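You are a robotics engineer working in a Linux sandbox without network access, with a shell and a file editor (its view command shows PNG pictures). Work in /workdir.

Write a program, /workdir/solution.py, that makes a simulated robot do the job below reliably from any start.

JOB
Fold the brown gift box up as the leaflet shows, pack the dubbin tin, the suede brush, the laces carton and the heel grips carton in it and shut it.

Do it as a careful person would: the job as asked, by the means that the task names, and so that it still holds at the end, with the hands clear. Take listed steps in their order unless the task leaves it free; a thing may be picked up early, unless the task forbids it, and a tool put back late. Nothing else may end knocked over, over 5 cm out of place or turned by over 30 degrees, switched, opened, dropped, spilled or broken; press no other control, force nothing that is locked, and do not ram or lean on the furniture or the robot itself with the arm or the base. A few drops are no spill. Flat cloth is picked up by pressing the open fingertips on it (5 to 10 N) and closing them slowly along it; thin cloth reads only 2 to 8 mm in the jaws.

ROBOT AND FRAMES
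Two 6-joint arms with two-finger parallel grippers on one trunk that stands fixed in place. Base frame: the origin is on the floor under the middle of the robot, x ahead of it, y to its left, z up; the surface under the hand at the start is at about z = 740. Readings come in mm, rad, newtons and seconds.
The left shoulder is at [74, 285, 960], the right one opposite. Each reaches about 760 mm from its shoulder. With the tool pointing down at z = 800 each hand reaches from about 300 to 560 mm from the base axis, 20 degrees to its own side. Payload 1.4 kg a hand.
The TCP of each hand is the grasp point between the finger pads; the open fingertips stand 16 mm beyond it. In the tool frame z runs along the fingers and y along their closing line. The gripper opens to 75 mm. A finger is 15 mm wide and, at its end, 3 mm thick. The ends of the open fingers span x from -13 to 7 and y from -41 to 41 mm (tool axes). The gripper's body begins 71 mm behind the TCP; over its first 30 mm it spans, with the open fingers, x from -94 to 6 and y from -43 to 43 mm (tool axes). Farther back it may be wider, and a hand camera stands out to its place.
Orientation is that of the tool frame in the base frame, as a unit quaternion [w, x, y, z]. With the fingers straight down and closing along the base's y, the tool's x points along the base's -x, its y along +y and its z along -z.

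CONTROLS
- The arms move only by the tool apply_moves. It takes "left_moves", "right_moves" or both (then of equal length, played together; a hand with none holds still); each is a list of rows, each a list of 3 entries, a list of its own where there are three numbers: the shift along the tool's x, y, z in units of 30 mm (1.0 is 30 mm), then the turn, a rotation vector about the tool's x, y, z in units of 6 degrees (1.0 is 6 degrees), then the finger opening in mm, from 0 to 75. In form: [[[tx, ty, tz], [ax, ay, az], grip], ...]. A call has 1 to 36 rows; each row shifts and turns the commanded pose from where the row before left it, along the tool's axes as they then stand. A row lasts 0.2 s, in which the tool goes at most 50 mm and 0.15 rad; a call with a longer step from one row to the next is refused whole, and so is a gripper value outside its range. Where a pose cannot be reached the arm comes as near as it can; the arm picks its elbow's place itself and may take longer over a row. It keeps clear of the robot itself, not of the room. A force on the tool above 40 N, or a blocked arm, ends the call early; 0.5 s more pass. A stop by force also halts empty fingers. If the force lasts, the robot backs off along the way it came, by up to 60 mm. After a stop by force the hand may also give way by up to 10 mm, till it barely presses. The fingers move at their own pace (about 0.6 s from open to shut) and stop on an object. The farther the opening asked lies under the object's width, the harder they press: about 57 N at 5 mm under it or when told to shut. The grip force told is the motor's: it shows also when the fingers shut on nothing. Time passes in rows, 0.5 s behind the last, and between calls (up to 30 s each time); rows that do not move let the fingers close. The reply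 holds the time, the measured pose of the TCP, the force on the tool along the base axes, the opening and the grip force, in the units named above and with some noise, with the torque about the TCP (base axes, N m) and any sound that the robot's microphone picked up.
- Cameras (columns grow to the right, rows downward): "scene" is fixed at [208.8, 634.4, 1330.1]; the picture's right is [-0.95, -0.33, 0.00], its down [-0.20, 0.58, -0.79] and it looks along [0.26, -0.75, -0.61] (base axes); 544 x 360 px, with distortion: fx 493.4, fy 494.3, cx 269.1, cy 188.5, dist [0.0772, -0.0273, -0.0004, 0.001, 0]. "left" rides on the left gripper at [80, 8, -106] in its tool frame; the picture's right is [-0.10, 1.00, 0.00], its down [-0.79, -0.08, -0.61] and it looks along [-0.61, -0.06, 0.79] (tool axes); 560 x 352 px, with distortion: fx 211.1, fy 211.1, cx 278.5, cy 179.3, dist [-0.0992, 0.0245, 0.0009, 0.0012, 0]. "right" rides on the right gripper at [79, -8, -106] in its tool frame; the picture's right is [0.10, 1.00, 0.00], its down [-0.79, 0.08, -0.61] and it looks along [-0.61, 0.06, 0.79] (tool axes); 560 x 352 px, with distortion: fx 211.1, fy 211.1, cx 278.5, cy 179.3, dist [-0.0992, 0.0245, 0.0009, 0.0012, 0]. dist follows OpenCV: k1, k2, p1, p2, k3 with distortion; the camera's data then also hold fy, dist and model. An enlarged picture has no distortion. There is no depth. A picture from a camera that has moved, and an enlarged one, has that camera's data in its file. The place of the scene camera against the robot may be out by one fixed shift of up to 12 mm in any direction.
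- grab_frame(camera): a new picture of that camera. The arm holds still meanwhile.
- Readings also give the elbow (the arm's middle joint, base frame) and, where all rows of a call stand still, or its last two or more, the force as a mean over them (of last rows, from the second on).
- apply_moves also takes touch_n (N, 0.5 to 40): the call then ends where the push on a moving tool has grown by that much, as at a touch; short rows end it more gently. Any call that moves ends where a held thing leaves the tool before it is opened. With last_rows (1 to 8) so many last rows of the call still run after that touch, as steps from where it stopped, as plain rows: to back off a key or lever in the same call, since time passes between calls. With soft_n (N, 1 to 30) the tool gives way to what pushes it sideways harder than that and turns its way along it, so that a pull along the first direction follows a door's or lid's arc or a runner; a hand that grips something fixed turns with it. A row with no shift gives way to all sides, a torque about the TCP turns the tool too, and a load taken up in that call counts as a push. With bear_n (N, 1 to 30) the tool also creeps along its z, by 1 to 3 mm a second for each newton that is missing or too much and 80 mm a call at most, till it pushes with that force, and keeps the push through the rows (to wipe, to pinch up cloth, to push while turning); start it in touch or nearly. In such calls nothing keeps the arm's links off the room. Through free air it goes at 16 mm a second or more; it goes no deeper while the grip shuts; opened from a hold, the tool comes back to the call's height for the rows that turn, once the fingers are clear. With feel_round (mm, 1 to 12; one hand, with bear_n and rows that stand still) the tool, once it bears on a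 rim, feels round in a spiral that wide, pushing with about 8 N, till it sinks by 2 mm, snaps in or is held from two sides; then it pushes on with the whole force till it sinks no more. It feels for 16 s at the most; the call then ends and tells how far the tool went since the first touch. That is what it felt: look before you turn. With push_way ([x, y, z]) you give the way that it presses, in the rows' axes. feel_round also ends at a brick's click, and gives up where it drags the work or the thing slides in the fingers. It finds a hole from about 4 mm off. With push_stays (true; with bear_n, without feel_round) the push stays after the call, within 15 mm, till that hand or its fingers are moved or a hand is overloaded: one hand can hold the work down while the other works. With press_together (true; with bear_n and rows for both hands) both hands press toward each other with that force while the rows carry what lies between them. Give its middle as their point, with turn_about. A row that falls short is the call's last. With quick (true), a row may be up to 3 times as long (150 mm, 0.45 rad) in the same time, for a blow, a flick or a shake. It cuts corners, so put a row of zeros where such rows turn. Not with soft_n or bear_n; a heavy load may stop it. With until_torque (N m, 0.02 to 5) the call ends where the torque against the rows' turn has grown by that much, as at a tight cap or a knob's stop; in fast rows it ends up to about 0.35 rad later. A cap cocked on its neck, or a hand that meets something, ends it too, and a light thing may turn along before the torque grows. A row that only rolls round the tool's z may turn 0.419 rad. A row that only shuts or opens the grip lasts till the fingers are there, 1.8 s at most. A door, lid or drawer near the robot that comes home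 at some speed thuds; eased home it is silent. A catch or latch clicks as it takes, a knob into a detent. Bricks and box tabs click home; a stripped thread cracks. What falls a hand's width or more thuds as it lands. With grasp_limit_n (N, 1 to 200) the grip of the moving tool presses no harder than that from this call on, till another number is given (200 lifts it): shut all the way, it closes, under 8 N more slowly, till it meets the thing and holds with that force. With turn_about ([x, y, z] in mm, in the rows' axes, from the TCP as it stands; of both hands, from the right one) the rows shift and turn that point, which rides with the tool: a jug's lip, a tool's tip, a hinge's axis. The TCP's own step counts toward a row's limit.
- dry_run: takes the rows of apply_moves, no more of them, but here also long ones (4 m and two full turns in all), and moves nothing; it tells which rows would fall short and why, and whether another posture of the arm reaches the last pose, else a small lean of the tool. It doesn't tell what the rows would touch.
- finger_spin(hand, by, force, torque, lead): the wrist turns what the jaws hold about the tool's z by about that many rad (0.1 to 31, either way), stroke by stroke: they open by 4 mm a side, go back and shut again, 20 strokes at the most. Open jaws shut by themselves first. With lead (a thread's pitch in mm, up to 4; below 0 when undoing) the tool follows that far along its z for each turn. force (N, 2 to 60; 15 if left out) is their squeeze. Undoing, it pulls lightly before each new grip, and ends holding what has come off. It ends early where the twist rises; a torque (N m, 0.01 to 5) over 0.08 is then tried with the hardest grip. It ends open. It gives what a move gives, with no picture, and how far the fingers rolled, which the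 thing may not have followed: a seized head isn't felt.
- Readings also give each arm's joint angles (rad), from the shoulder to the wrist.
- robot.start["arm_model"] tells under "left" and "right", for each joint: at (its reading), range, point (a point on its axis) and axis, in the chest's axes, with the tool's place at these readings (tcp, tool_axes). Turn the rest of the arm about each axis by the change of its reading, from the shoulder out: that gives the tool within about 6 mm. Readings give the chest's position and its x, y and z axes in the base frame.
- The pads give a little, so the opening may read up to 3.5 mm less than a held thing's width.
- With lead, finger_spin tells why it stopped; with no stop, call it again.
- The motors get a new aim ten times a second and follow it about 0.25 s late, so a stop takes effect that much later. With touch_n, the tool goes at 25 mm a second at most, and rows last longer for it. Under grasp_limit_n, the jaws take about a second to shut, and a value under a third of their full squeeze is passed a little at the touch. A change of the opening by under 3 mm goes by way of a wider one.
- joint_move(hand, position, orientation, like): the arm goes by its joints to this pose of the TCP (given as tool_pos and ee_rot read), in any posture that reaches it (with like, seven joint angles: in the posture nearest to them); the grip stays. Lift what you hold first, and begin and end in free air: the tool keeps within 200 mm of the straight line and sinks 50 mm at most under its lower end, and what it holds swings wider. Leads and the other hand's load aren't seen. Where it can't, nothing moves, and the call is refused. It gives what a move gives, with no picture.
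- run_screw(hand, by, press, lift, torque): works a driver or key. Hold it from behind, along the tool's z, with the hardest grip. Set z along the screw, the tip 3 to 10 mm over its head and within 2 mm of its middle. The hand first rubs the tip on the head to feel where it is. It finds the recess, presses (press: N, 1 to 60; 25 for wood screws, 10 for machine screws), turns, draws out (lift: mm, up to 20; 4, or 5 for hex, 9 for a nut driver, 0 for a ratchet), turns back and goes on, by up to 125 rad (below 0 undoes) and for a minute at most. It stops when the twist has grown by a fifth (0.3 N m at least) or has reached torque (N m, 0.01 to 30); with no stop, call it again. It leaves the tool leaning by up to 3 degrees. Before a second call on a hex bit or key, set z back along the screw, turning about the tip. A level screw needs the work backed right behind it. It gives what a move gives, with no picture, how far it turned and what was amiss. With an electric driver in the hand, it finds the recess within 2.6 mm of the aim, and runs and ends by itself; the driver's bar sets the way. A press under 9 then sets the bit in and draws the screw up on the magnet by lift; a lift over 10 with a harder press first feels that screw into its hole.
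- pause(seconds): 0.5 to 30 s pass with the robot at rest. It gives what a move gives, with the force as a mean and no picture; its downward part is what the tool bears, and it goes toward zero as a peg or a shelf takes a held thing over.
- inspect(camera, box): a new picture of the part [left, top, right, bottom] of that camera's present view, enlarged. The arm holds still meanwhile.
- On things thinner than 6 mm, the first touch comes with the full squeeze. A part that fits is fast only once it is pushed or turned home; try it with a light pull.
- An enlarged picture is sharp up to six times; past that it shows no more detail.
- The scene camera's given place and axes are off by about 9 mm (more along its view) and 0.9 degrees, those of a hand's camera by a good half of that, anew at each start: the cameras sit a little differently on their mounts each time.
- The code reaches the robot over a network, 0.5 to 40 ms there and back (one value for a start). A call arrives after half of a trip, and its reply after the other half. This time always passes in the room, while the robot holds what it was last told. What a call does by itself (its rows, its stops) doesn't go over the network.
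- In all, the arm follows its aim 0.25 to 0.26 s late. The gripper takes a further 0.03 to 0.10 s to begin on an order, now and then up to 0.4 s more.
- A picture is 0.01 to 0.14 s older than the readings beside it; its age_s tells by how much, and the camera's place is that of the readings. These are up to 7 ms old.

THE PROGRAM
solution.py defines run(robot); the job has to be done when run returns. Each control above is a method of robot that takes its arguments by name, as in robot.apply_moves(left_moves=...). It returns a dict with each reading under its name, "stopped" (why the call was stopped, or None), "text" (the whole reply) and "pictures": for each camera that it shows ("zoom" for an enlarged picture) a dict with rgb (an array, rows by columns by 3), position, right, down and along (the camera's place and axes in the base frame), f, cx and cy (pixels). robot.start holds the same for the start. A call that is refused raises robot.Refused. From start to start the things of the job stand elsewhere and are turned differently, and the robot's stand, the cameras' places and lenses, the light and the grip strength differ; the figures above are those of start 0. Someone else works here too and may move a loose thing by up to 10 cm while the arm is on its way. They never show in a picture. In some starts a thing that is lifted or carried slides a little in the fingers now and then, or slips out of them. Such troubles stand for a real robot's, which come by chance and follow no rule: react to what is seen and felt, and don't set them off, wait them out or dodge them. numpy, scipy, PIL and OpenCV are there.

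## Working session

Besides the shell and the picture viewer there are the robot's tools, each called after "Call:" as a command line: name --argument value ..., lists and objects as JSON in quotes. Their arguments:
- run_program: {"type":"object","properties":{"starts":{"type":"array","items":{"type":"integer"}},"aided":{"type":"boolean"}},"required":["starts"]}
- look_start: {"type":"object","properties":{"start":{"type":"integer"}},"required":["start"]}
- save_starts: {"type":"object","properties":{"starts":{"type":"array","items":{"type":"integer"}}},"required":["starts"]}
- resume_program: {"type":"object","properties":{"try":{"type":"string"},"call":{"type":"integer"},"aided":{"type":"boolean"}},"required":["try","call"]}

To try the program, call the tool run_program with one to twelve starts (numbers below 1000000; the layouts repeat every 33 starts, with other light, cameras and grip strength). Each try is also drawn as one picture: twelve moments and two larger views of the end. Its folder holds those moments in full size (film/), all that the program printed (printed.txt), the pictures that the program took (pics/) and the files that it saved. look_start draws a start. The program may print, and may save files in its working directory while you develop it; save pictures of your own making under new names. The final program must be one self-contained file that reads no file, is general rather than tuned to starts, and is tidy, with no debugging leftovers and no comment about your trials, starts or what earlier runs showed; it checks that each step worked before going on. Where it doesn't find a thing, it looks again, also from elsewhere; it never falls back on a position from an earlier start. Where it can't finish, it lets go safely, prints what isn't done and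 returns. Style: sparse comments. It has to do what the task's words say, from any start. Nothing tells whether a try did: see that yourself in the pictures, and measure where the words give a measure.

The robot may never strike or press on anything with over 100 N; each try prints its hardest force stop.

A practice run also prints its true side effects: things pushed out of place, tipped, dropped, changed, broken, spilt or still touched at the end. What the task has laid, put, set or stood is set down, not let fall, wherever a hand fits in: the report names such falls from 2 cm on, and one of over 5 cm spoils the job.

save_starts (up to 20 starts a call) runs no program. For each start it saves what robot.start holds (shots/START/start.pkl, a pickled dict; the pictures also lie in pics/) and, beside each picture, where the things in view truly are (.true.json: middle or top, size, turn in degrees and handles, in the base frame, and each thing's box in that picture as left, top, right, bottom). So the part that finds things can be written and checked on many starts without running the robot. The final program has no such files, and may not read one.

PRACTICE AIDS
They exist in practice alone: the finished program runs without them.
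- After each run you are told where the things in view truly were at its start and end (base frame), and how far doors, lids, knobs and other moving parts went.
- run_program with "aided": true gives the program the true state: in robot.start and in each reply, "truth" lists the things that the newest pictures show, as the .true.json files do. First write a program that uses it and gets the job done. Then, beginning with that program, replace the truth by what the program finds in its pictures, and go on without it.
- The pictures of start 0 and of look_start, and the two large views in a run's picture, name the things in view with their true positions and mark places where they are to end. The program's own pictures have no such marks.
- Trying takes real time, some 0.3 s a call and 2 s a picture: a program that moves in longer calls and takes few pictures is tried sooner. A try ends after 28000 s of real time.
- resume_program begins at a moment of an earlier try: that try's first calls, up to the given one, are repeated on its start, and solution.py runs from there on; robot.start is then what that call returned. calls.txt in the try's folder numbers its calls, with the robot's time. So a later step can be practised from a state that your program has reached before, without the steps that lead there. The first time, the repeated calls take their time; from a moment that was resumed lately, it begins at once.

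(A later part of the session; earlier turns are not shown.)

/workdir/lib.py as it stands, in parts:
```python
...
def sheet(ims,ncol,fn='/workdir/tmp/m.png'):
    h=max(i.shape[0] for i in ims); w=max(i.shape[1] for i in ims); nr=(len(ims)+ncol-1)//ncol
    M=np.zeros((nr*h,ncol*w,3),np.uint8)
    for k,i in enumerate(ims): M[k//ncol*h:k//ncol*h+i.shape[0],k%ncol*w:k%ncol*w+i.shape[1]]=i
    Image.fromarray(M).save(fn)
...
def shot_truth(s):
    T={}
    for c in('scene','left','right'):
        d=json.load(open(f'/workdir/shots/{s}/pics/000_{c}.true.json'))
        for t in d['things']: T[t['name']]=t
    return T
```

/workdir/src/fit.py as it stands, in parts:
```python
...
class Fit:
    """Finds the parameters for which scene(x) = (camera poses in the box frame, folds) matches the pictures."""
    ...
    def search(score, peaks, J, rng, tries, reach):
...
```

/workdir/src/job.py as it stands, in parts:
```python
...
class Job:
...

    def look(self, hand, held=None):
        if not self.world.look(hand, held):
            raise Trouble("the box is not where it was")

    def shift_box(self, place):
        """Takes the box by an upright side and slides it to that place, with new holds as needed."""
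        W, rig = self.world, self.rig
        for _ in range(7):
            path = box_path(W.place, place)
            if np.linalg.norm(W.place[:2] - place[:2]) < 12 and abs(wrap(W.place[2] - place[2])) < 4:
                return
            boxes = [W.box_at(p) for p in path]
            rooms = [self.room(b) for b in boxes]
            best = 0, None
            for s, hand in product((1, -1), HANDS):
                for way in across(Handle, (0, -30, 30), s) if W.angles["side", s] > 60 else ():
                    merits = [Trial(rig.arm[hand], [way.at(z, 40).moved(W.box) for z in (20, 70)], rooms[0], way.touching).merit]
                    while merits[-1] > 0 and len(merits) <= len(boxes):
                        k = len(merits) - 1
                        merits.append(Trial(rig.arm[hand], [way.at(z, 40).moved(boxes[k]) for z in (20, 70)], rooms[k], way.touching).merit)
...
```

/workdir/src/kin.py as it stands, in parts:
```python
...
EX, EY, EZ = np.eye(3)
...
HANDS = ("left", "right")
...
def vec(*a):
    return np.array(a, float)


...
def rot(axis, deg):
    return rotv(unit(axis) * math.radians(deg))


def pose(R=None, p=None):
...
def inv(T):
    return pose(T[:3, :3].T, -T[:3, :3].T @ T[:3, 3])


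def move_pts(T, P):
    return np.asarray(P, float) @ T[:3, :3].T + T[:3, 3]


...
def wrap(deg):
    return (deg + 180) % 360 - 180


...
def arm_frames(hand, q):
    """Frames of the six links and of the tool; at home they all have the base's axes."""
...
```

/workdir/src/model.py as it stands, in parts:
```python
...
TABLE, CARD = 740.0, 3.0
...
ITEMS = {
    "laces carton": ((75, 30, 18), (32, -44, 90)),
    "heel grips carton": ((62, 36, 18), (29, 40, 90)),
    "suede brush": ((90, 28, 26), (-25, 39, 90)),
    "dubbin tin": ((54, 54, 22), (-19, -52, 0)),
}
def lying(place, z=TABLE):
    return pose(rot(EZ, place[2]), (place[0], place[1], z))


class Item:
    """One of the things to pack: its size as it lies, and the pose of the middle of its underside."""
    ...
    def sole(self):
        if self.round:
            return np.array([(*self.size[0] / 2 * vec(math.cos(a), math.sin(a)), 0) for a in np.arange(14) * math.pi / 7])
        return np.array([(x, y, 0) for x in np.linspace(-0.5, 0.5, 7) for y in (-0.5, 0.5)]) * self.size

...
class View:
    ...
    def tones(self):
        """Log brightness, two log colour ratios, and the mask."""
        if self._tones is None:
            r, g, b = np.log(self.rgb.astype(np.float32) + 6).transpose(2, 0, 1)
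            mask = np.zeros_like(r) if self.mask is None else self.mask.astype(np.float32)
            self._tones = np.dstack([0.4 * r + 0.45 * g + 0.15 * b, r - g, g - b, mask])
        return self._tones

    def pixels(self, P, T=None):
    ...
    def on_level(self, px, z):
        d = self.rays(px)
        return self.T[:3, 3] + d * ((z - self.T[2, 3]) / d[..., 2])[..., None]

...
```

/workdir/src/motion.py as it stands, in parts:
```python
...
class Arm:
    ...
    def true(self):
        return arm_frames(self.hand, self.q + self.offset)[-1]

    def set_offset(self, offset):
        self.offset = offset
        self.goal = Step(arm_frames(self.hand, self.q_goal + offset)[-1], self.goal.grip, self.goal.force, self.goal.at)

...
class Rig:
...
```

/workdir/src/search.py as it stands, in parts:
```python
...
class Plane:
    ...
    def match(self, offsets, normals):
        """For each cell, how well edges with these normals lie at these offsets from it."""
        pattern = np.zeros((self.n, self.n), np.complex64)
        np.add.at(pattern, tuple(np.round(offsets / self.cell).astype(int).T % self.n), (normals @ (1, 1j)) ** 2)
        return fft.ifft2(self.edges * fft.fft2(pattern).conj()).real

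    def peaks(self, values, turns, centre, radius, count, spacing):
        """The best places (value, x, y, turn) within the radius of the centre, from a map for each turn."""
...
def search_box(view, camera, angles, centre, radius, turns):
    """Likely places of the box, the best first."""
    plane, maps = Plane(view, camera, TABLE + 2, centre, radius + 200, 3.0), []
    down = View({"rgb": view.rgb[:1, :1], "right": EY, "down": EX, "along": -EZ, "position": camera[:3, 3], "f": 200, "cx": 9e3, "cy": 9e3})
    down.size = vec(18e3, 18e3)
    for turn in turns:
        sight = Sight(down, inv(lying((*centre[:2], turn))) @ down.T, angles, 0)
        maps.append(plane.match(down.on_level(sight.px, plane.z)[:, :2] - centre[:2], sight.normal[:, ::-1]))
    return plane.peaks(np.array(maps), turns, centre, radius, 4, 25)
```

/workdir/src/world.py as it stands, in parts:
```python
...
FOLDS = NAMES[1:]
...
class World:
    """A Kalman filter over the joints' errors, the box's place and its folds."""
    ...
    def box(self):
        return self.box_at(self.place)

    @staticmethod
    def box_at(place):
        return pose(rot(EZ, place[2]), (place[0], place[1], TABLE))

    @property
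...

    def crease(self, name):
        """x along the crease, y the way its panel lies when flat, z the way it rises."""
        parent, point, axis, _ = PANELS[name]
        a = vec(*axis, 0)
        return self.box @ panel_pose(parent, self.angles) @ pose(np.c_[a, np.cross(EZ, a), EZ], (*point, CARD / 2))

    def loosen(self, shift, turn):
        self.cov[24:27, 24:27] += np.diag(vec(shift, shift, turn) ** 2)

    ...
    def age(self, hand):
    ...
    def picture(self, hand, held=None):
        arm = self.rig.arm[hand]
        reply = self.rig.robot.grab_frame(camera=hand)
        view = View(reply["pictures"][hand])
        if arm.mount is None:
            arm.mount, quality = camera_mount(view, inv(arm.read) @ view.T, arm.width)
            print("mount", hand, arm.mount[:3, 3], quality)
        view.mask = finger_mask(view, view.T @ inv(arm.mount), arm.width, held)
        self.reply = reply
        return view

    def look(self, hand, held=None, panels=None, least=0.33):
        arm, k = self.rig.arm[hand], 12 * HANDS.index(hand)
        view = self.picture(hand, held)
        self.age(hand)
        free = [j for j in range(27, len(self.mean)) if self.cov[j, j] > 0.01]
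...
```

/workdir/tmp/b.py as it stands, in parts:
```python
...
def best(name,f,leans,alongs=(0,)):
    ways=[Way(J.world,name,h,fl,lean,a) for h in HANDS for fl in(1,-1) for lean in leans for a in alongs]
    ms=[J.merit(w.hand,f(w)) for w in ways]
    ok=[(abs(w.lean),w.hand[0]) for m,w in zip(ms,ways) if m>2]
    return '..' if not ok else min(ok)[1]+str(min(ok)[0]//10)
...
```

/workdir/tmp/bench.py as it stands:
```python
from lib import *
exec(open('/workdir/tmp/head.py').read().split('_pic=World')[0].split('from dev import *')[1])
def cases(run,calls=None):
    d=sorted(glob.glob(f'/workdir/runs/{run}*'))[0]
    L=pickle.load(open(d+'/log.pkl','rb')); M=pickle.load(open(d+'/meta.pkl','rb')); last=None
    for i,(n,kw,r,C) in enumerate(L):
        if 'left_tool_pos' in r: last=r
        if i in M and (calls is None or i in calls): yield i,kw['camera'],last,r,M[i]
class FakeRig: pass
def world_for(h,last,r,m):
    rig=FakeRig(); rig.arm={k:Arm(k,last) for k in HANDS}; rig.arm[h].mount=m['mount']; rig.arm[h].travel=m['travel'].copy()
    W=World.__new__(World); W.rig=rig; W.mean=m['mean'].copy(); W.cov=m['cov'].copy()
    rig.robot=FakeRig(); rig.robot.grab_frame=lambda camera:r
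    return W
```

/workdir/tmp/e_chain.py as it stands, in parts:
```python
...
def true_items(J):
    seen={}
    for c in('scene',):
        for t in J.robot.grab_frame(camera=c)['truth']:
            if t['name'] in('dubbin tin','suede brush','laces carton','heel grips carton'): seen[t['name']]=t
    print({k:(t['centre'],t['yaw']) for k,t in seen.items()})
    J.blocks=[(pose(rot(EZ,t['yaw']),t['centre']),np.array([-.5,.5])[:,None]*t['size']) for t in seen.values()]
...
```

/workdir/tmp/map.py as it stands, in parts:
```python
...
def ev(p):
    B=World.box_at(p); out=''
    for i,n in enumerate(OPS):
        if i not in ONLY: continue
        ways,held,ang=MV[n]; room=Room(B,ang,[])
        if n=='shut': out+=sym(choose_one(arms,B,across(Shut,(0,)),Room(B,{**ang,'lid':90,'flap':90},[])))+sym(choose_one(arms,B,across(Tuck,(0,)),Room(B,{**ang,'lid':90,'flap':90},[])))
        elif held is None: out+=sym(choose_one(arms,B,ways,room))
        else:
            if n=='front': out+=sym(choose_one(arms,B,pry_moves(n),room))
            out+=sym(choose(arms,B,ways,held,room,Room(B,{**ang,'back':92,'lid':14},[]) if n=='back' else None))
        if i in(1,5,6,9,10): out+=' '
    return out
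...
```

```bash
cd /workdir; python3 - <<'E'
p='/workdir/src/search.py'; s=open(p).read()
s=s.replace('''        maps.append(plane.match(down.on_level(sight.px, plane.z)[:, :2] - centre[:2], sight.normal[:, ::-1]))
''','''        offsets, normals = down.on_level(sight.px, plane.z)[:, :2] - centre[:2], sight.normal[:, ::-1]
        across = abs(normals @ rot(EZ, turn)[:2, 0]) > 0.7
        a, b = (plane.match(offsets[part], normals[part]) / math.sqrt(part.sum() + 1) for part in (across, ~across))
        maps.append(a + b - 0.7 * abs(a - b))
''')
open(p,'w').write(s)
p='/workdir/src/world.py'; s=open(p).read()
a=s.index('    def look(self')
s=s[:a]+'''    def fitted(self, hand, view, mean, cov):
        """The fit of a hand's picture to that belief, and the belief after it."""
        arm, k = self.rig.arm[hand], 12 * HANDS.index(hand)
        free = [j for j in range(27, len(mean)) if cov[j, j] > 0.01]
        pick = np.eye(len(mean))
        A = np.r_[pick[k:k + 6] + pick[k + 6:k + 12], pick[24:27], pick[free]]
        S = A @ cov @ A.T
        L, known = np.linalg.cholesky(S), dict(zip(FOLDS, mean[27:]))

        def scene(z):
            y = A @ mean + L @ z
            camera = arm_frames(hand, arm.q + np.radians(y[:6]))[-1] @ arm.mount
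            return [inv(lying(y[6:9])) @ camera], {**known, **{FOLDS[j - 27]: a for j, a in zip(free, y[9:])}}

        fit = Fit([view], scene, np.full(len(S), 1.3))
        left = np.linalg.inv(np.eye(len(S)) + 0.5 * (fit.H - np.eye(len(S))) / 1.3 ** 2)
        gain = cov @ A.T @ np.linalg.inv(S)
        return fit, mean + gain @ L @ fit.x, cov - gain @ (S - L @ left @ L.T) @ gain.T

    def accept(self, fit, mean, cov, least):
        self.fit = fit
        if fit.count < 25 or fit.quality < least:
            return False
        self.mean, self.cov = mean, cov
        for i, h in enumerate(HANDS):
            self.rig.arm[h].set_offset(np.radians(mean[12 * i:12 * i + 6] + mean[12 * i + 6:12 * i + 12]))
        return True

    def look(self, hand, held=None):
        view = self.picture(hand, held)
        return self.accept(*self.fitted(hand, view, self.mean, self.cov), 0.33)

    def try_places(self, hand, view, places, doubt):
        """Takes the place, if any, at which the box fits the picture best."""
        tried = []
        for place in places:
            mean, cov = self.mean.copy(), self.cov.copy()
            mean[24:27], cov[24:27], cov[:, 24:27] = place, 0, 0
            cov[24:27, 24:27] = np.diag(vec(doubt, doubt, 2) ** 2)
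            tried.append(self.fitted(hand, view, mean, cov))
        self.tried = tried
        return self.accept(*max(tried, key=lambda t: (t[0].quality - 0.3) * t[0].count), 0.38)
'''
s=s.replace('''        self.reply = reply
        return view
''','''        self.reply = reply
        self.age(hand)
        return view

    def camera(self, hand):
        return self.rig.arm[hand].true() @ self.rig.arm[hand].mount
''')
s=s.replace('''        return self.box_at(self.place)

    @staticmethod
    def box_at(place):
        return pose(rot(EZ, place[2]), (place[0], place[1], TABLE))
''','''        return lying(self.place)
''')
a=s.index('    def crease(self'); b=s.index('    def loosen'); s=s[:a]+s[b:]
open(p,'w').write(s)
E
sed -i 's/W\.box_at(/lying(/g; s/World\.box_at(/lying(/g' src/job.py tmp/map.py tmp/bench.py
cat > tmp/s1.py <<'E'
from lib import *
from multiprocessing import Pool
class R:
    def __init__(s,st): s.start=st
    def grab_frame(s,camera): return s.start
def f(s):
    st=pickle.load(open(f'shots/{s}/start.pkl','rb')); b=shot_truth(s)['brown gift box']; out=f'{s} '
    e=lambda x:f"({x[0]-b['centre'][0]:.0f},{x[1]-b['centre'][1]:.0f},{wrap(x[2]-b['yaw']-90):.0f})"
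    v=View(st['pictures']['scene']); c=search_box(v,v.T,{},vec(430,-90),260,np.arange(-180,180,2.))
    out+=' '.join(f'{x[0]:.1f}{e(x[1:])}' for x in c[:2])
    for h in HANDS:
        W=World(Rig(R(st)),(0,0,0),(1,1,1)); v=W.picture(h); t=time.time()
        d=search_box(v,W.camera(h),{},vec(430,-90),260,np.arange(-180,180,3.))
        ok=W.try_places(h,v,[x[1:] for x in c[:2]+d[:2]],20)
        out+=f' || {e(d[0][1:])} {ok} {e(W.place)} '+' '.join(f'{x[0].quality:.2f}/{x[0].count}' for x in W.tried)
    return out+f' {time.time()-t:.1f}s'
with Pool(2) as p: print('\n'.join(p.map(f,range(33))))
E
time ./py tmp/s1.py | grep -v mount
```

```text
0 2.8(6,-5,0) 1.7(36,-134,158) || (-33,1,-91) True (-8,3,0) 0.47/320 0.18/249 0.25/323 0.17/241 || (-18,-8,2) True (3,-1,3) 0.54/320 0.15/310 0.54/320 0.45/284 1.4s
1 2.9(18,-2,0) 1.9(-9,220,98) || (-69,235,98) True (11,7,1) 0.17/264 0.18/329 0.18/341 0.46/312 || (-99,-71,8) True (1,-2,-1) 0.53/337 0.16/311 0.20/321 0.53/337 1.6s
2 2.6(9,-5,-2) 1.6(3,37,0) || (-132,154,71) True (-6,1,-1) 0.24/255 0.56/359 0.16/271 0.56/360 || (21,-206,161) True (1,-10,-2) 0.60/265 0.22/242 0.21/165 0.17/338 1.4s
3 1.4(-49,-57,-104) 1.4(-157,75,-106) || (-103,291,65) False (-437,162,-22) 0.22/268 0.28/201 0.16/321 0.18/325 || (-13,-6,2) True (6,4,2) 0.17/350 0.11/259 0.50/342 0.36/292 1.2s
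4 1.6(-74,14,-93) 1.6(-29,62,-89) || (124,-298,-53) False (-369,44,1) 0.22/373 0.15/344 0.22/158 0.20/340 || (-8,5,4) True (-6,1,4) 0.17/354 0.14/330 0.56/338 0.55/338 1.4s
5 3.1(-17,13,0) 2.0(25,-209,8) || (220,88,-75) True (-10,4,-0) 0.51/332 0.19/289 0.14/109 0.24/143 || (13,1,-3) True (-8,-0,-1) 0.53/339 0.16/334 0.53/339 0.17/301 1.5s
6 3.2(4,7,1) 2.3(-95,-152,-21) || (-5,4,0) True (3,4,0) 0.49/322 0.12/314 0.49/322 0.18/321 || (-14,-11,3) True (12,5,1) 0.50/333 0.18/315 0.50/333 0.18/149 1.3s
7 2.4(11,23,0) 1.8(-46,-115,80) || (251,-61,75) True (6,8,1) 0.55/219 0.37/132 0.24/148 0.17/340 || (44,146,-141) True (8,-3,-0) 0.53/336 0.20/332 0.07/310 0.53/336 1.6s
8 4.2(14,-14,0) 3.0(-58,-281,24) || (-28,130,9) True (14,-5,-0) 0.50/295 0.15/210 0.21/313 0.21/239 || (-100,-278,114) True (3,-3,-0) 0.56/330 0.22/312 0.20/350 0.56/330 1.6s
9 2.0(23,26,0) 2.0(59,-109,14) || (110,-277,-80) True (7,10,1) 0.55/326 0.10/189 0.17/259 0.12/87 || (218,-115,94) True (4,-0,-1) 0.53/335 0.21/221 0.22/87 0.15/270 1.6s
10 3.1(3,-12,1) 2.0(6,-12,-179) || (-33,261,-76) True (-5,-6,0) 0.49/173 0.24/249 0.17/317 0.14/286 || (210,-114,-172) True (1,-3,-0) 0.51/335 0.33/296 0.18/251 0.51/335 1.5s
11 2.4(-15,-6,1) 1.8(-24,234,-109) || (27,18,1) True (-4,7,1) 0.52/345 0.17/361 0.52/344 0.18/375 || (-78,-249,-20) True (-17,1,0) 0.55/324 0.20/336 0.22/306 0.15/145 1.5s
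12 2.8(-7,11,-1) 2.1(-58,-151,-31) || (-4,23,-1) True (7,4,-1) 0.56/343 0.16/372 0.56/344 0.16/376 || (239,-184,56) True (-9,-7,-1) 0.56/323 0.13/307 0.22/83 0.12/331 1.4s
13 2.5(-12,3,-1) 1.5(159,-33,-87) || (-9,-3,-2) True (1,2,-2) 0.54/335 0.21/289 0.54/335 0.20/193 || (321,-102,-83) True (9,-2,-1) 0.51/343 0.16/225 0.34/72 0.52/343 1.4s
14 1.6(-22,-216,44) 1.6(2,-162,16) || (-175,240,108) True (4,6,-0) 0.13/236 0.19/303 0.20/332 0.57/301 || (-10,-6,0) True (-1,2,0) 0.16/319 0.26/289 0.56/323 0.23/80 1.6s
15 2.0(-5,-4,0) 1.7(-119,-172,-156) || (178,134,39) True (-6,2,1) 0.51/304 0.13/286 0.17/136 0.10/288 || (-8,2,-3) True (11,-7,-2) 0.50/336 0.08/156 0.50/336 0.15/168 1.4s
16 1.6(98,-151,-179) 1.4(164,-217,57) || (5,-13,1) True (-0,1,1) 0.24/259 0.15/269 0.55/336 0.11/130 || (5,8,1) True (-2,-4,0) 0.19/305 0.12/130 0.57/330 0.19/248 1.4s
17 2.5(3,10,0) 1.8(3,10,178) || (-12,-14,1) True (8,0,-0) 0.52/274 0.23/322 0.52/276 0.27/312 || (3,7,-2) True (-0,-1,-1) 0.45/347 0.37/289 0.45/347 0.16/129 1.6s
18 2.4(1,15,1) 2.2(-86,-177,11) || (-8,252,-79) True (-2,1,2) 0.50/302 0.14/294 0.19/359 0.50/302 || (-5,0,2) True (-2,1,2) 0.52/330 0.13/294 0.52/330 0.23/297 1.3s
19 2.1(-6,-7,1) 2.1(-303,194,-173) || (-75,362,179) True (-1,-4,-1) 0.55/258 0.24/94 0.16/278 0.22/321 || (-6,8,2) True (-2,1,1) 0.57/309 0.22/184 0.57/309 0.56/309 1.5s
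20 3.4(-7,-7,0) 2.0(-43,17,0) || (-55,269,-55) True (-16,-0,1) 0.21/293 0.43/306 0.20/346 0.22/345 || (8,-1,-1) True (-5,-1,-0) 0.54/328 0.54/328 0.54/328 0.32/273 1.2s
21 3.1(6,-6,1) 2.0(-42,0,-177) || (-96,279,-86) True (-2,1,0) 0.50/280 0.30/306 0.21/316 0.20/338 || (-99,255,7) True (6,-2,1) 0.56/319 0.36/320 0.24/331 0.55/320 1.6s
22 2.9(9,4,-1) 1.8(9,4,179) || (210,151,-141) True (-5,-0,-1) 0.52/293 0.34/314 0.15/118 0.16/125 || (-21,4,3) True (4,1,3) 0.57/328 0.40/295 0.57/329 0.40/295 1.3s
23 3.1(-17,7,-1) 2.8(-62,4,-179) || (-50,187,-92) True (-18,-4,-2) 0.46/310 0.31/284 0.20/356 0.22/347 || (-65,181,-2) True (15,-1,-1) 0.50/343 0.32/298 0.22/297 0.22/211 1.3s
24 1.9(-242,61,-69) 1.6(-224,127,-71) || (-44,289,87) False (-438,124,-3) 0.00/0 0.07/87 0.20/292 0.35/203 || (55,229,81) False (-438,124,-3) 0.09/172 0.11/214 0.21/302 0.22/336 1.3s
25 4.1(-15,-7,1) 2.3(-12,32,1) || (6,20,3) True (1,14,2) 0.52/323 0.52/322 0.30/310 0.17/338 || (93,-136,-96) True (-5,-5,1) 0.53/300 0.53/300 0.09/95 0.21/249 1.4s
26 1.8(67,277,-1) 1.7(37,184,-95) || (-5,10,1) True (8,6,1) 0.12/266 0.13/276 0.51/282 0.20/141 || (331,-65,49) False (-333,115,139) 0.14/279 0.15/303 0.14/54 0.27/73 1.3s
27 1.9(-114,50,-111) 1.7(-18,-10,-1) || (-57,137,69) True (6,5,1) 0.18/336 0.56/336 0.17/378 0.56/336 || (204,-142,60) True (-10,-4,-1) 0.13/344 0.47/306 0.14/119 0.16/296 1.4s
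28 2.2(21,-289,-88) 1.8(201,-205,-102) || (-3,-4,1) True (6,5,0) 0.19/341 0.17/264 0.53/336 0.19/170 || (9,8,-2) True (0,2,-2) 0.15/357 0.05/245 0.51/361 0.28/204 1.5s
29 2.4(-5,-8,0) 1.4(-32,148,50) || (-71,145,50) True (-2,2,-1) 0.53/329 0.20/352 0.21/338 0.30/270 || (-17,229,-136) True (9,-1,-1) 0.51/303 0.18/270 0.19/261 0.51/303 1.4s
30 3.4(5,10,-1) 2.4(5,10,179) || (257,79,-163) True (-6,-1,-1) 0.51/317 0.40/286 0.15/102 0.16/364 || (281,-182,95) True (5,-2,-0) 0.56/346 0.46/292 0.32/70 0.31/73 0.9s
31 2.2(6,-5,1) 2.2(-105,253,33) || (-69,274,-62) True (-3,-0,0) 0.51/285 0.23/320 0.23/358 0.25/227 || (-9,1,1) True (-0,-1,1) 0.53/353 0.24/337 0.53/353 0.18/302 1.1s
32 1.8(-68,67,-101) 1.7(-110,67,-101) || (-104,226,-103) False (-447,130,-13) 0.12/336 0.14/297 0.17/322 0.18/294 || (-86,247,-103) False (-447,130,-13) 0.21/359 0.22/359 0.23/318 0.19/339 1.3s
real	1m5.818s
user	2m0.529s
sys	0m4.509s
```

```bash
cd /workdir; python3 - <<'E'
p='/workdir/src/search.py'; s=open(p).read()
a=s.index("        offsets, normals = down"); b=s.index("    return plane.peaks(np.array(maps)")
s=s[:a]+"        maps.append(plane.match(down.on_level(sight.px, plane.z)[:, :2] - centre[:2], sight.normal[:, ::-1]))\n"+s[b:]
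open(p,'w').write(s)
E
cat > tmp/mkviews.py <<'E'
"""Calibrated hand views with the items' true poses, for the item finder."""
from lib import *
from multiprocessing import Pool
class R:
    def __init__(s,st): s.start=st
    def grab_frame(s,camera): return s.start
def f(s):
    st=pickle.load(open(f'shots/{s}/start.pkl','rb')); T=shot_truth(s); b=T['brown gift box']; p=(*b['centre'][:2],b['yaw']+90); out=[]
    for h in HANDS:
        W=World(Rig(R(st)),p,(1,1,.3)); v=W.picture(h); ok=W.accept(*W.fitted(h,v,W.mean,W.cov),.38)
        vis={t['name'] for t in json.load(open(f'shots/{s}/pics/000_{h}.true.json'))['things']}
        if ok: out.append(dict(tag=f'{s}{h[0]}',pic=st['pictures'][h],mask=v.mask,cam=W.camera(h),box=p,items={n:(*T[n]['centre'][:2],T[n]['yaw']) for n in ITEMS},vis=vis&set(ITEMS)))
    return out
with Pool(2) as p: V=sum(p.map(f,range(33)),[])
pickle.dump(V,open('tmp/views.pkl','wb')); print(len(V))
E
./py tmp/mkviews.py | tail -1
cat > tmp/crops.py <<'E'
from lib import *
V=pickle.load(open('tmp/views.pkl','rb')); ims=[]
np.set_printoptions(precision=2)
for n in ITEMS:
    row=[]; S=[]
    for d in V:
        if n not in d['vis']: continue
        v=View(d['pic']); v.mask=d['mask']; it=Item(n,lying(d['items'][n])); h=it.size[2]
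        c=v.pixels(move_pts(it.T,(0,0,h/2)),d['cam'])
        im=cv2.resize(cv2.getRectSubPix(v.rgb,(80,80),tuple(c.tolist())),(160,160),interpolation=cv2.INTER_CUBIC)
        top=move_pts(it.T,it.sole()+(0,0,h))
        for q in (v.pixels(top,d['cam'])-c+40)*2: cv2.circle(im,tuple(q.astype(int).tolist()),0,(0,255,255),-1)
        cv2.putText(im,d['tag'],(2,12),0,.45,(255,255,255),1); row.append(im)
        def med(P):
            t=cv2.remap(v.tones(),v.pixels(P,d['cam'])[None].astype(np.float32),None,cv2.INTER_LINEAR,borderValue=(0,0,0,1))[0]; t=t[t[:,3]<.01]
            return np.median(t[:,:3],0) if len(t)>8 else np.full(3,np.nan)
        a=med(np.concatenate([move_pts(it.T,it.sole()*k+(0,0,h)) for k in(.3,.55,.75)])); g=med(np.concatenate([move_pts(it.T,Item('dubbin tin',0).sole()*k) for k in(2.6,3.2)]))
        S.append(np.r_[a-g,g])
    print(n,len(S)); print(np.nanpercentile(S,(2,15,50,85,98),axis=0))
    ims+=(row[::max(len(row)//20,1)]+[row[0]*0]*20)[:20]
sheet(ims,10)
E
./py tmp/crops.py
```

```text
65
laces carton 65
[[-0.45  0.15 -0.23  4.32  0.16  0.3 ]
 [-0.22  0.19 -0.18  4.44  0.21  0.33]
 [-0.07  0.24 -0.15  4.64  0.25  0.37]
 [ 0.08  0.28 -0.11  4.79  0.29  0.44]
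 [ 0.25  0.35 -0.07  5.1   0.32  0.51]]
heel grips carton 65
[[-0.41 -0.48 -0.16  4.38  0.16  0.27]
 [-0.31 -0.44 -0.14  4.54  0.21  0.33]
 [-0.18 -0.41 -0.11  4.71  0.24  0.36]
 [-0.08 -0.38 -0.1   4.91  0.29  0.42]
 [ 0.01 -0.31 -0.05  5.04  0.32  0.53]]
suede brush 65
[[-0.09 -0.    0.04  4.4   0.15  0.27]
 [ 0.    0.02  0.07  4.87  0.17  0.31]
 [ 0.05  0.04  0.11  5.07  0.22  0.36]
 [ 0.09  0.05  0.14  5.22  0.28  0.42]
 [ 0.14  0.07  0.15  5.37  0.31  0.51]]
dubbin tin 65
[[-0.67 -0.12 -0.24  4.36  0.14  0.27]
 [-0.6   0.11 -0.13  4.84  0.18  0.29]
 [-0.51  0.25  0.03  5.05  0.22  0.36]
 [-0.27  0.34  0.12  5.2   0.27  0.42]
 [ 0.41  0.39  0.16  5.37  0.32  0.51]]
```

View /workdir/tmp/m.png

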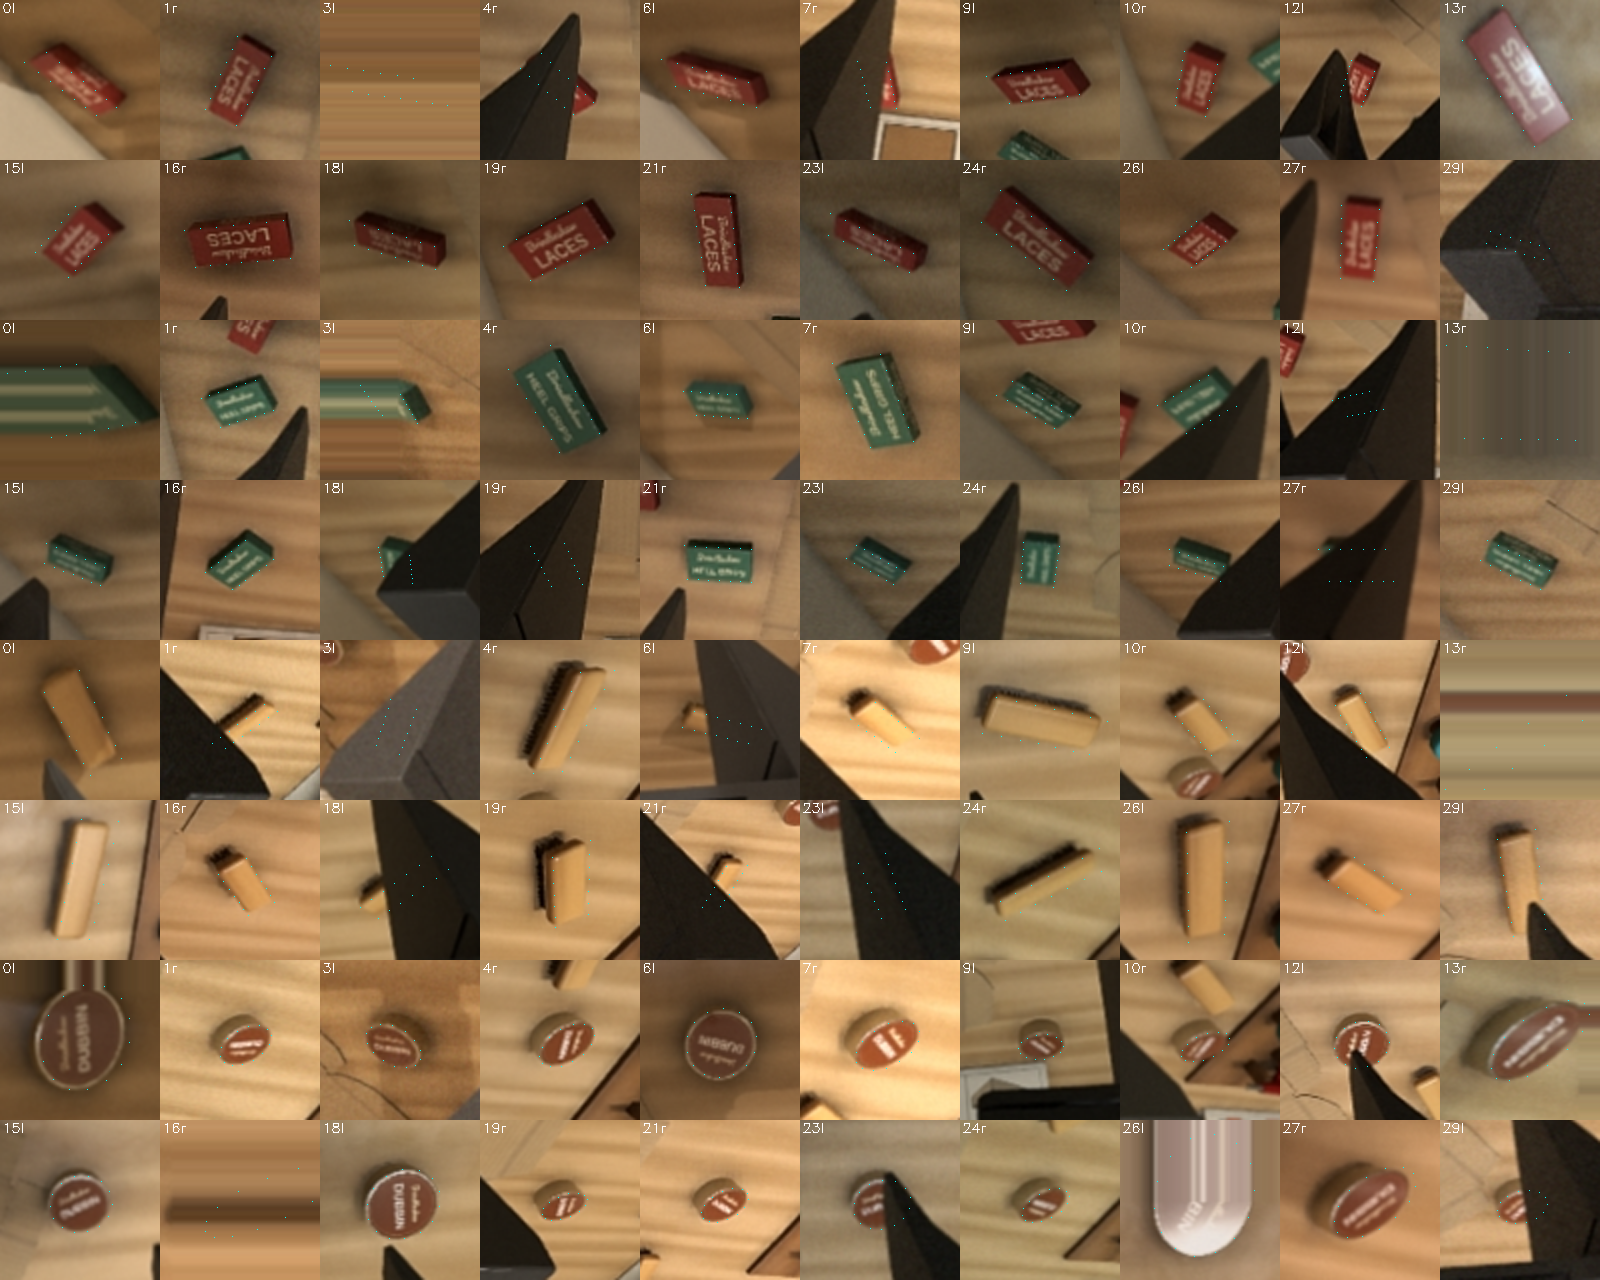

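```bash
cd /workdir && wc -l src/*.py tmp/head.py tmp/e_chain.py && cat src/kin.py src/model.py
```

```text
  291 src/fit.py
  428 src/job.py
  115 src/kin.py
  123 src/model.py
  166 src/motion.py
  405 src/moves.py
  108 src/plan.py
   51 src/search.py
  108 src/world.py
   93 tmp/head.py
   68 tmp/e_chain.py
 1956 total
import math
import re
from itertools import product

import cv2
import numpy as np
from scipy import fft, ndimage
from scipy.optimize import least_squares
from scipy.spatial.distance import cdist
from scipy.spatial.transform import Rotation

# ---------------------------------------------------------------- geometry

EX, EY, EZ = np.eye(3)
DOWN = np.diag([-1.0, 1.0, -1.0])
HANDS = ("left", "right")
SIDE = {"left": 1, "right": -1}
OTHER = {"left": "right", "right": "left"}


def vec(*a):
    return np.array(a, float)


def unit(v):
    return np.asarray(v, float) / np.linalg.norm(v)


def rotv(v):
    return cv2.Rodrigues(np.asarray(v, float))[0]


def logr(R):
    return Rotation.from_matrix(R).as_rotvec()


def rot(axis, deg):
    return rotv(unit(axis) * math.radians(deg))


def pose(R=None, p=None):
    T = np.eye(4)
    if R is not None:
        T[:3, :3] = R
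    if p is not None:
        T[:3, 3] = p
    return T


def inv(T):
    return pose(T[:3, :3].T, -T[:3, :3].T @ T[:3, 3])


def move_pts(T, P):
    return np.asarray(P, float) @ T[:3, :3].T + T[:3, 3]


def about(point, axis, deg):
    R = rot(axis, deg)
    return pose(R, np.asarray(point, float) - R @ point)


def blend(A, B, t):
    return pose(A[:3, :3] @ rotv(t * logr(A[:3, :3].T @ B[:3, :3])), A[:3, 3] + t * (B[:3, 3] - A[:3, 3]))


def gap(A, B):
    return np.linalg.norm(A[:3, 3] - B[:3, 3]), math.degrees(np.linalg.norm(logr(A[:3, :3].T @ B[:3, :3])))


def wrap(deg):
    return (deg + 180) % 360 - 180


def heading(v):
    return math.degrees(math.atan2(v[1], v[0]))


# ---------------------------------------------------------------- arm model

LOW = vec(-2.583, -1.535, 0.035, -1.535, 0.035, -2.059)
HIGH = vec(2.583, 2.059, 3.054, 1.535, 3.106, 2.059)
UPPER, FORE, FORE_BEND = 264.0, math.hypot(245, 60), math.atan2(60, 245)


def arm_frames(hand, q):
    """Frames of the six links and of the tool; at home they all have the base's axes."""
    s = SIDE[hand]
    axes = (-s * EZ, EY, EY, EY, s * EX, s * EZ)
    steps = ((60, 300 * s, 960), (20, 0, 0), (0, 0, 264), (245, 0, 60), (0, 0, -74), (0, 0, 0))
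    home = (0, 0, math.pi / 2, math.pi / 2, math.pi / 2, 0)
    T, out = np.eye(4), []
    for axis, step, a, a0 in zip(axes, steps, q, home):
        T = T @ pose(rotv(axis * (a - a0)), step)
        out.append(T)
    return out + [T @ pose(DOWN, (-44, 0, -166.3))]


def joints_for(hand, T):
    """Joint angles for a tool pose, and the least room to a limit (rad; below 0 if out of reach)."""
    s = SIDE[hand]
    x, z = T[:3, 0], T[:3, 2]
    w = T[:3, 3] - 44 * x - 166.3 * z - vec(60, 300 * s, 960)
    yaw = math.atan2(w[1], w[0])
    out, n = vec(math.cos(yaw), math.sin(yaw), 0), vec(-math.sin(yaw), math.cos(yaw), 0)
    pitch = math.atan2(-z @ out, -z[2])
    r, h = w @ out - 20 + 74 * math.sin(pitch), w[2] + 74 * math.cos(pitch)
    c = (r * r + h * h - UPPER ** 2 - FORE ** 2) / (2 * UPPER * FORE)
    bend = math.acos(min(max(c, -1), 1))
    q2 = math.pi / 2 - math.atan2(h, r) - math.atan2(FORE * math.sin(bend), UPPER + FORE * math.cos(bend))
    q3 = bend + FORE_BEND
    lean = math.asin(min(max(z @ n, -1), 1))
    local = (rotv(EZ * yaw) @ rotv(EY * pitch) @ rotv(EX * lean)).T @ -x
    q = vec(-s * yaw, q2, q3, pitch - q2 - q3 + math.pi, math.pi / 2 + s * lean, s * math.atan2(local[1], local[0]))
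    return q, min((q - LOW).min(), (HIGH - q).min(), (0.97 - c) * 3)


# ---------------------------------------------------------------- the box

# Box frame: origin under the middle of the base, x toward the lid, y to the left, z up.
TABLE, CARD = 740.0, 3.0


def mirrored(half):
    return half + [(u, -v) for u, v in half[::-1]]


# name: parent, a point of the crease, its axis, outline on the flat blank
PANELS = {
    "base": (None, (0, 0), (0, 0), mirrored([(67.5, 101.5), (-67.5, 101.5)])),
    "front": ("base", (-67.5, 0), (0, 1), mirrored([(-67.5, 101.5), (-110.5, 101.5)])),
    "rim": ("front", (-110.5, 0), (0, 1), mirrored([(-110.5, 97.8), (-117.4, 97.5)])),
    "inner": ("rim", (-117.4, 0), (0, 1), mirrored([(-117.4, 97.5), (-156.4, 94.5), (-156.4, 72.5), (-159.4, 70.5),
                                                    (-159.4, 39.5), (-156.4, 37.2)])),
    "back": ("base", (67.5, 0), (0, -1), mirrored([(110.5, 100.2), (67.5, 100.2)])),
    "lid": ("back", (110.5, 0), (0, -1), mirrored([(235.5, 97), (110.5, 97)])),
    "flap": ("lid", (235.5, 0), (0, -1), mirrored([(269.5, 80.1), (235.5, 90.8)])),
}
for _s in (1, -1):
    for _name, _parent, _point, _axis, _outline in (
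            ("side", "base", (0, 101.5), (_s, 0), [(64.2, 101.5), (64.2, 142.6), (-64.2, 142.6), (-64.2, 101.5)]),
            ("front ear", ("side", _s), (-64.2, 123), (0, 1),
             [(-64.2, 103.5), (-64.2, 141.1), (-99.5, 141.1), (-118.7, 130.7), (-118.7, 103.5)]),
            ("back ear", ("side", _s), (64.2, 123), (0, -1),
             [(64.2, 103.5), (113.7, 103.5), (113.7, 130.6), (94.2, 141.1), (64.2, 141.1)]),
            ("wing", "lid", (173, 97), (_s, 0),
             [(228, 97), (214, 130.8), (154, 130.8), (140, 124), (130, 117.3), (122.6, 110.5), (118, 103.7),
              (116.3, 97)])):
        PANELS[_name, _s] = (_parent, (_point[0], _point[1] * _s), _axis, [(u, v * _s) for u, v in _outline][::_s])
SLOTS = [[(-57.7, 37.2 * s), (-57.7, 73.5 * s), (-62.5, 73.5 * s), (-62.5, 37.2 * s)] for s in (1, -1)]

# name: length, width, height; its place in the box and the way its length runs there
ITEMS = {
    "laces carton": ((75, 30, 18), (32, -44, 90)),
    "heel grips carton": ((62, 36, 18), (29, 40, 90)),
    "suede brush": ((90, 28, 26), (-25, 39, 90)),
    "dubbin tin": ((54, 54, 22), (-19, -52, 0)),
}


def lying(place, z=TABLE):
    return pose(rot(EZ, place[2]), (place[0], place[1], z))


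class Item:
    """One of the things to pack: its size as it lies, and the pose of the middle of its underside."""

    def __init__(self, name, T, size=None):
        self.name, self.T, self.size = name, T, vec(*(size or ITEMS[name][0]))
        self.round = name == "dubbin tin"
        self.bounds = np.array([(-0.5, -0.5, 0), (0.5, 0.5, 1)]) * self.size

    def sole(self):
        if self.round:
            return np.array([(*self.size[0] / 2 * vec(math.cos(a), math.sin(a)), 0) for a in np.arange(14) * math.pi / 7])
        return np.array([(x, y, 0) for x in np.linspace(-0.5, 0.5, 7) for y in (-0.5, 0.5)]) * self.size

    def alike(self, T):
        return [T @ pose(rot(EZ, turn)) for turn in range(0, 360, 30 if self.round else 180)]


def panel_pose(name, angles):
    """Takes points of the flat blank to where the folds (degrees) put that panel, in the box frame."""
    parent, point, axis, _ = PANELS[name]
    if parent is None:
        return np.eye(4)
    return panel_pose(parent, angles) @ about((*point, CARD / 2), (*axis, 0), angles.get(name, 0.0))


# ---------------------------------------------------------------- pictures

class View:
    def __init__(self, pic):
        self.rgb = pic["rgb"]
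        u, _, vt = np.linalg.svd(np.array([pic["right"], pic["down"], pic["along"]], float).T)
        self.T = pose(u @ vt, pic["position"])
        self.f = vec(pic["f"], pic.get("fy", pic["f"]))
        self.c = vec(pic["cx"], pic["cy"])
        self.dist = np.array(pic.get("dist", np.zeros(5)), float)
        self.size = vec(self.rgb.shape[1], self.rgb.shape[0])
        self.mask = self._tones = None

    def tones(self):
        """Log brightness, two log colour ratios, and the mask."""
        if self._tones is None:
            r, g, b = np.log(self.rgb.astype(np.float32) + 6).transpose(2, 0, 1)
            mask = np.zeros_like(r) if self.mask is None else self.mask.astype(np.float32)
            self._tones = np.dstack([0.4 * r + 0.45 * g + 0.15 * b, r - g, g - b, mask])
        return self._tones

    def pixels(self, P, T=None):
        T = self.T if T is None else T
        d = (np.asarray(P, float) - T[:3, 3]) @ T[:3, :3]
        z = np.maximum(d[..., 2], 1e-3)
        x, y = d[..., 0] / z, d[..., 1] / z
        k1, k2, p1, p2, _ = self.dist
        r2 = np.minimum(x * x + y * y, 4.0)
        k = 1 + k1 * r2 + k2 * r2 * r2
        return np.stack([x * k + 2 * p1 * x * y + p2 * (r2 + 2 * x * x),
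                         y * k + p1 * (r2 + 2 * y * y) + 2 * p2 * x * y], -1) * self.f + self.c

    def rays(self, px):
        d = (np.asarray(px, float) - self.c) / self.f
        x, y = d[..., 0], d[..., 1]
        k1, k2, p1, p2, _ = self.dist
        for _ in range(12 if k1 else 0):
            r2 = x * x + y * y
            k = 1 + k1 * r2 + k2 * r2 * r2
            x, y = ((d[..., 0] - 2 * p1 * x * y - p2 * (r2 + 2 * x * x)) / k,
                    (d[..., 1] - p1 * (r2 + 2 * y * y) - 2 * p2 * x * y) / k)
        return np.stack([x, y, np.ones_like(x)], -1) @ self.T[:3, :3].T

    def on_level(self, px, z):
        d = self.rays(px)
        return self.T[:3, 3] + d * ((z - self.T[2, 3]) / d[..., 2])[..., None]

    def inside(self, px, margin=0):
        return ((px > margin) & (px < self.size - 1 - margin)).all(-1)
```

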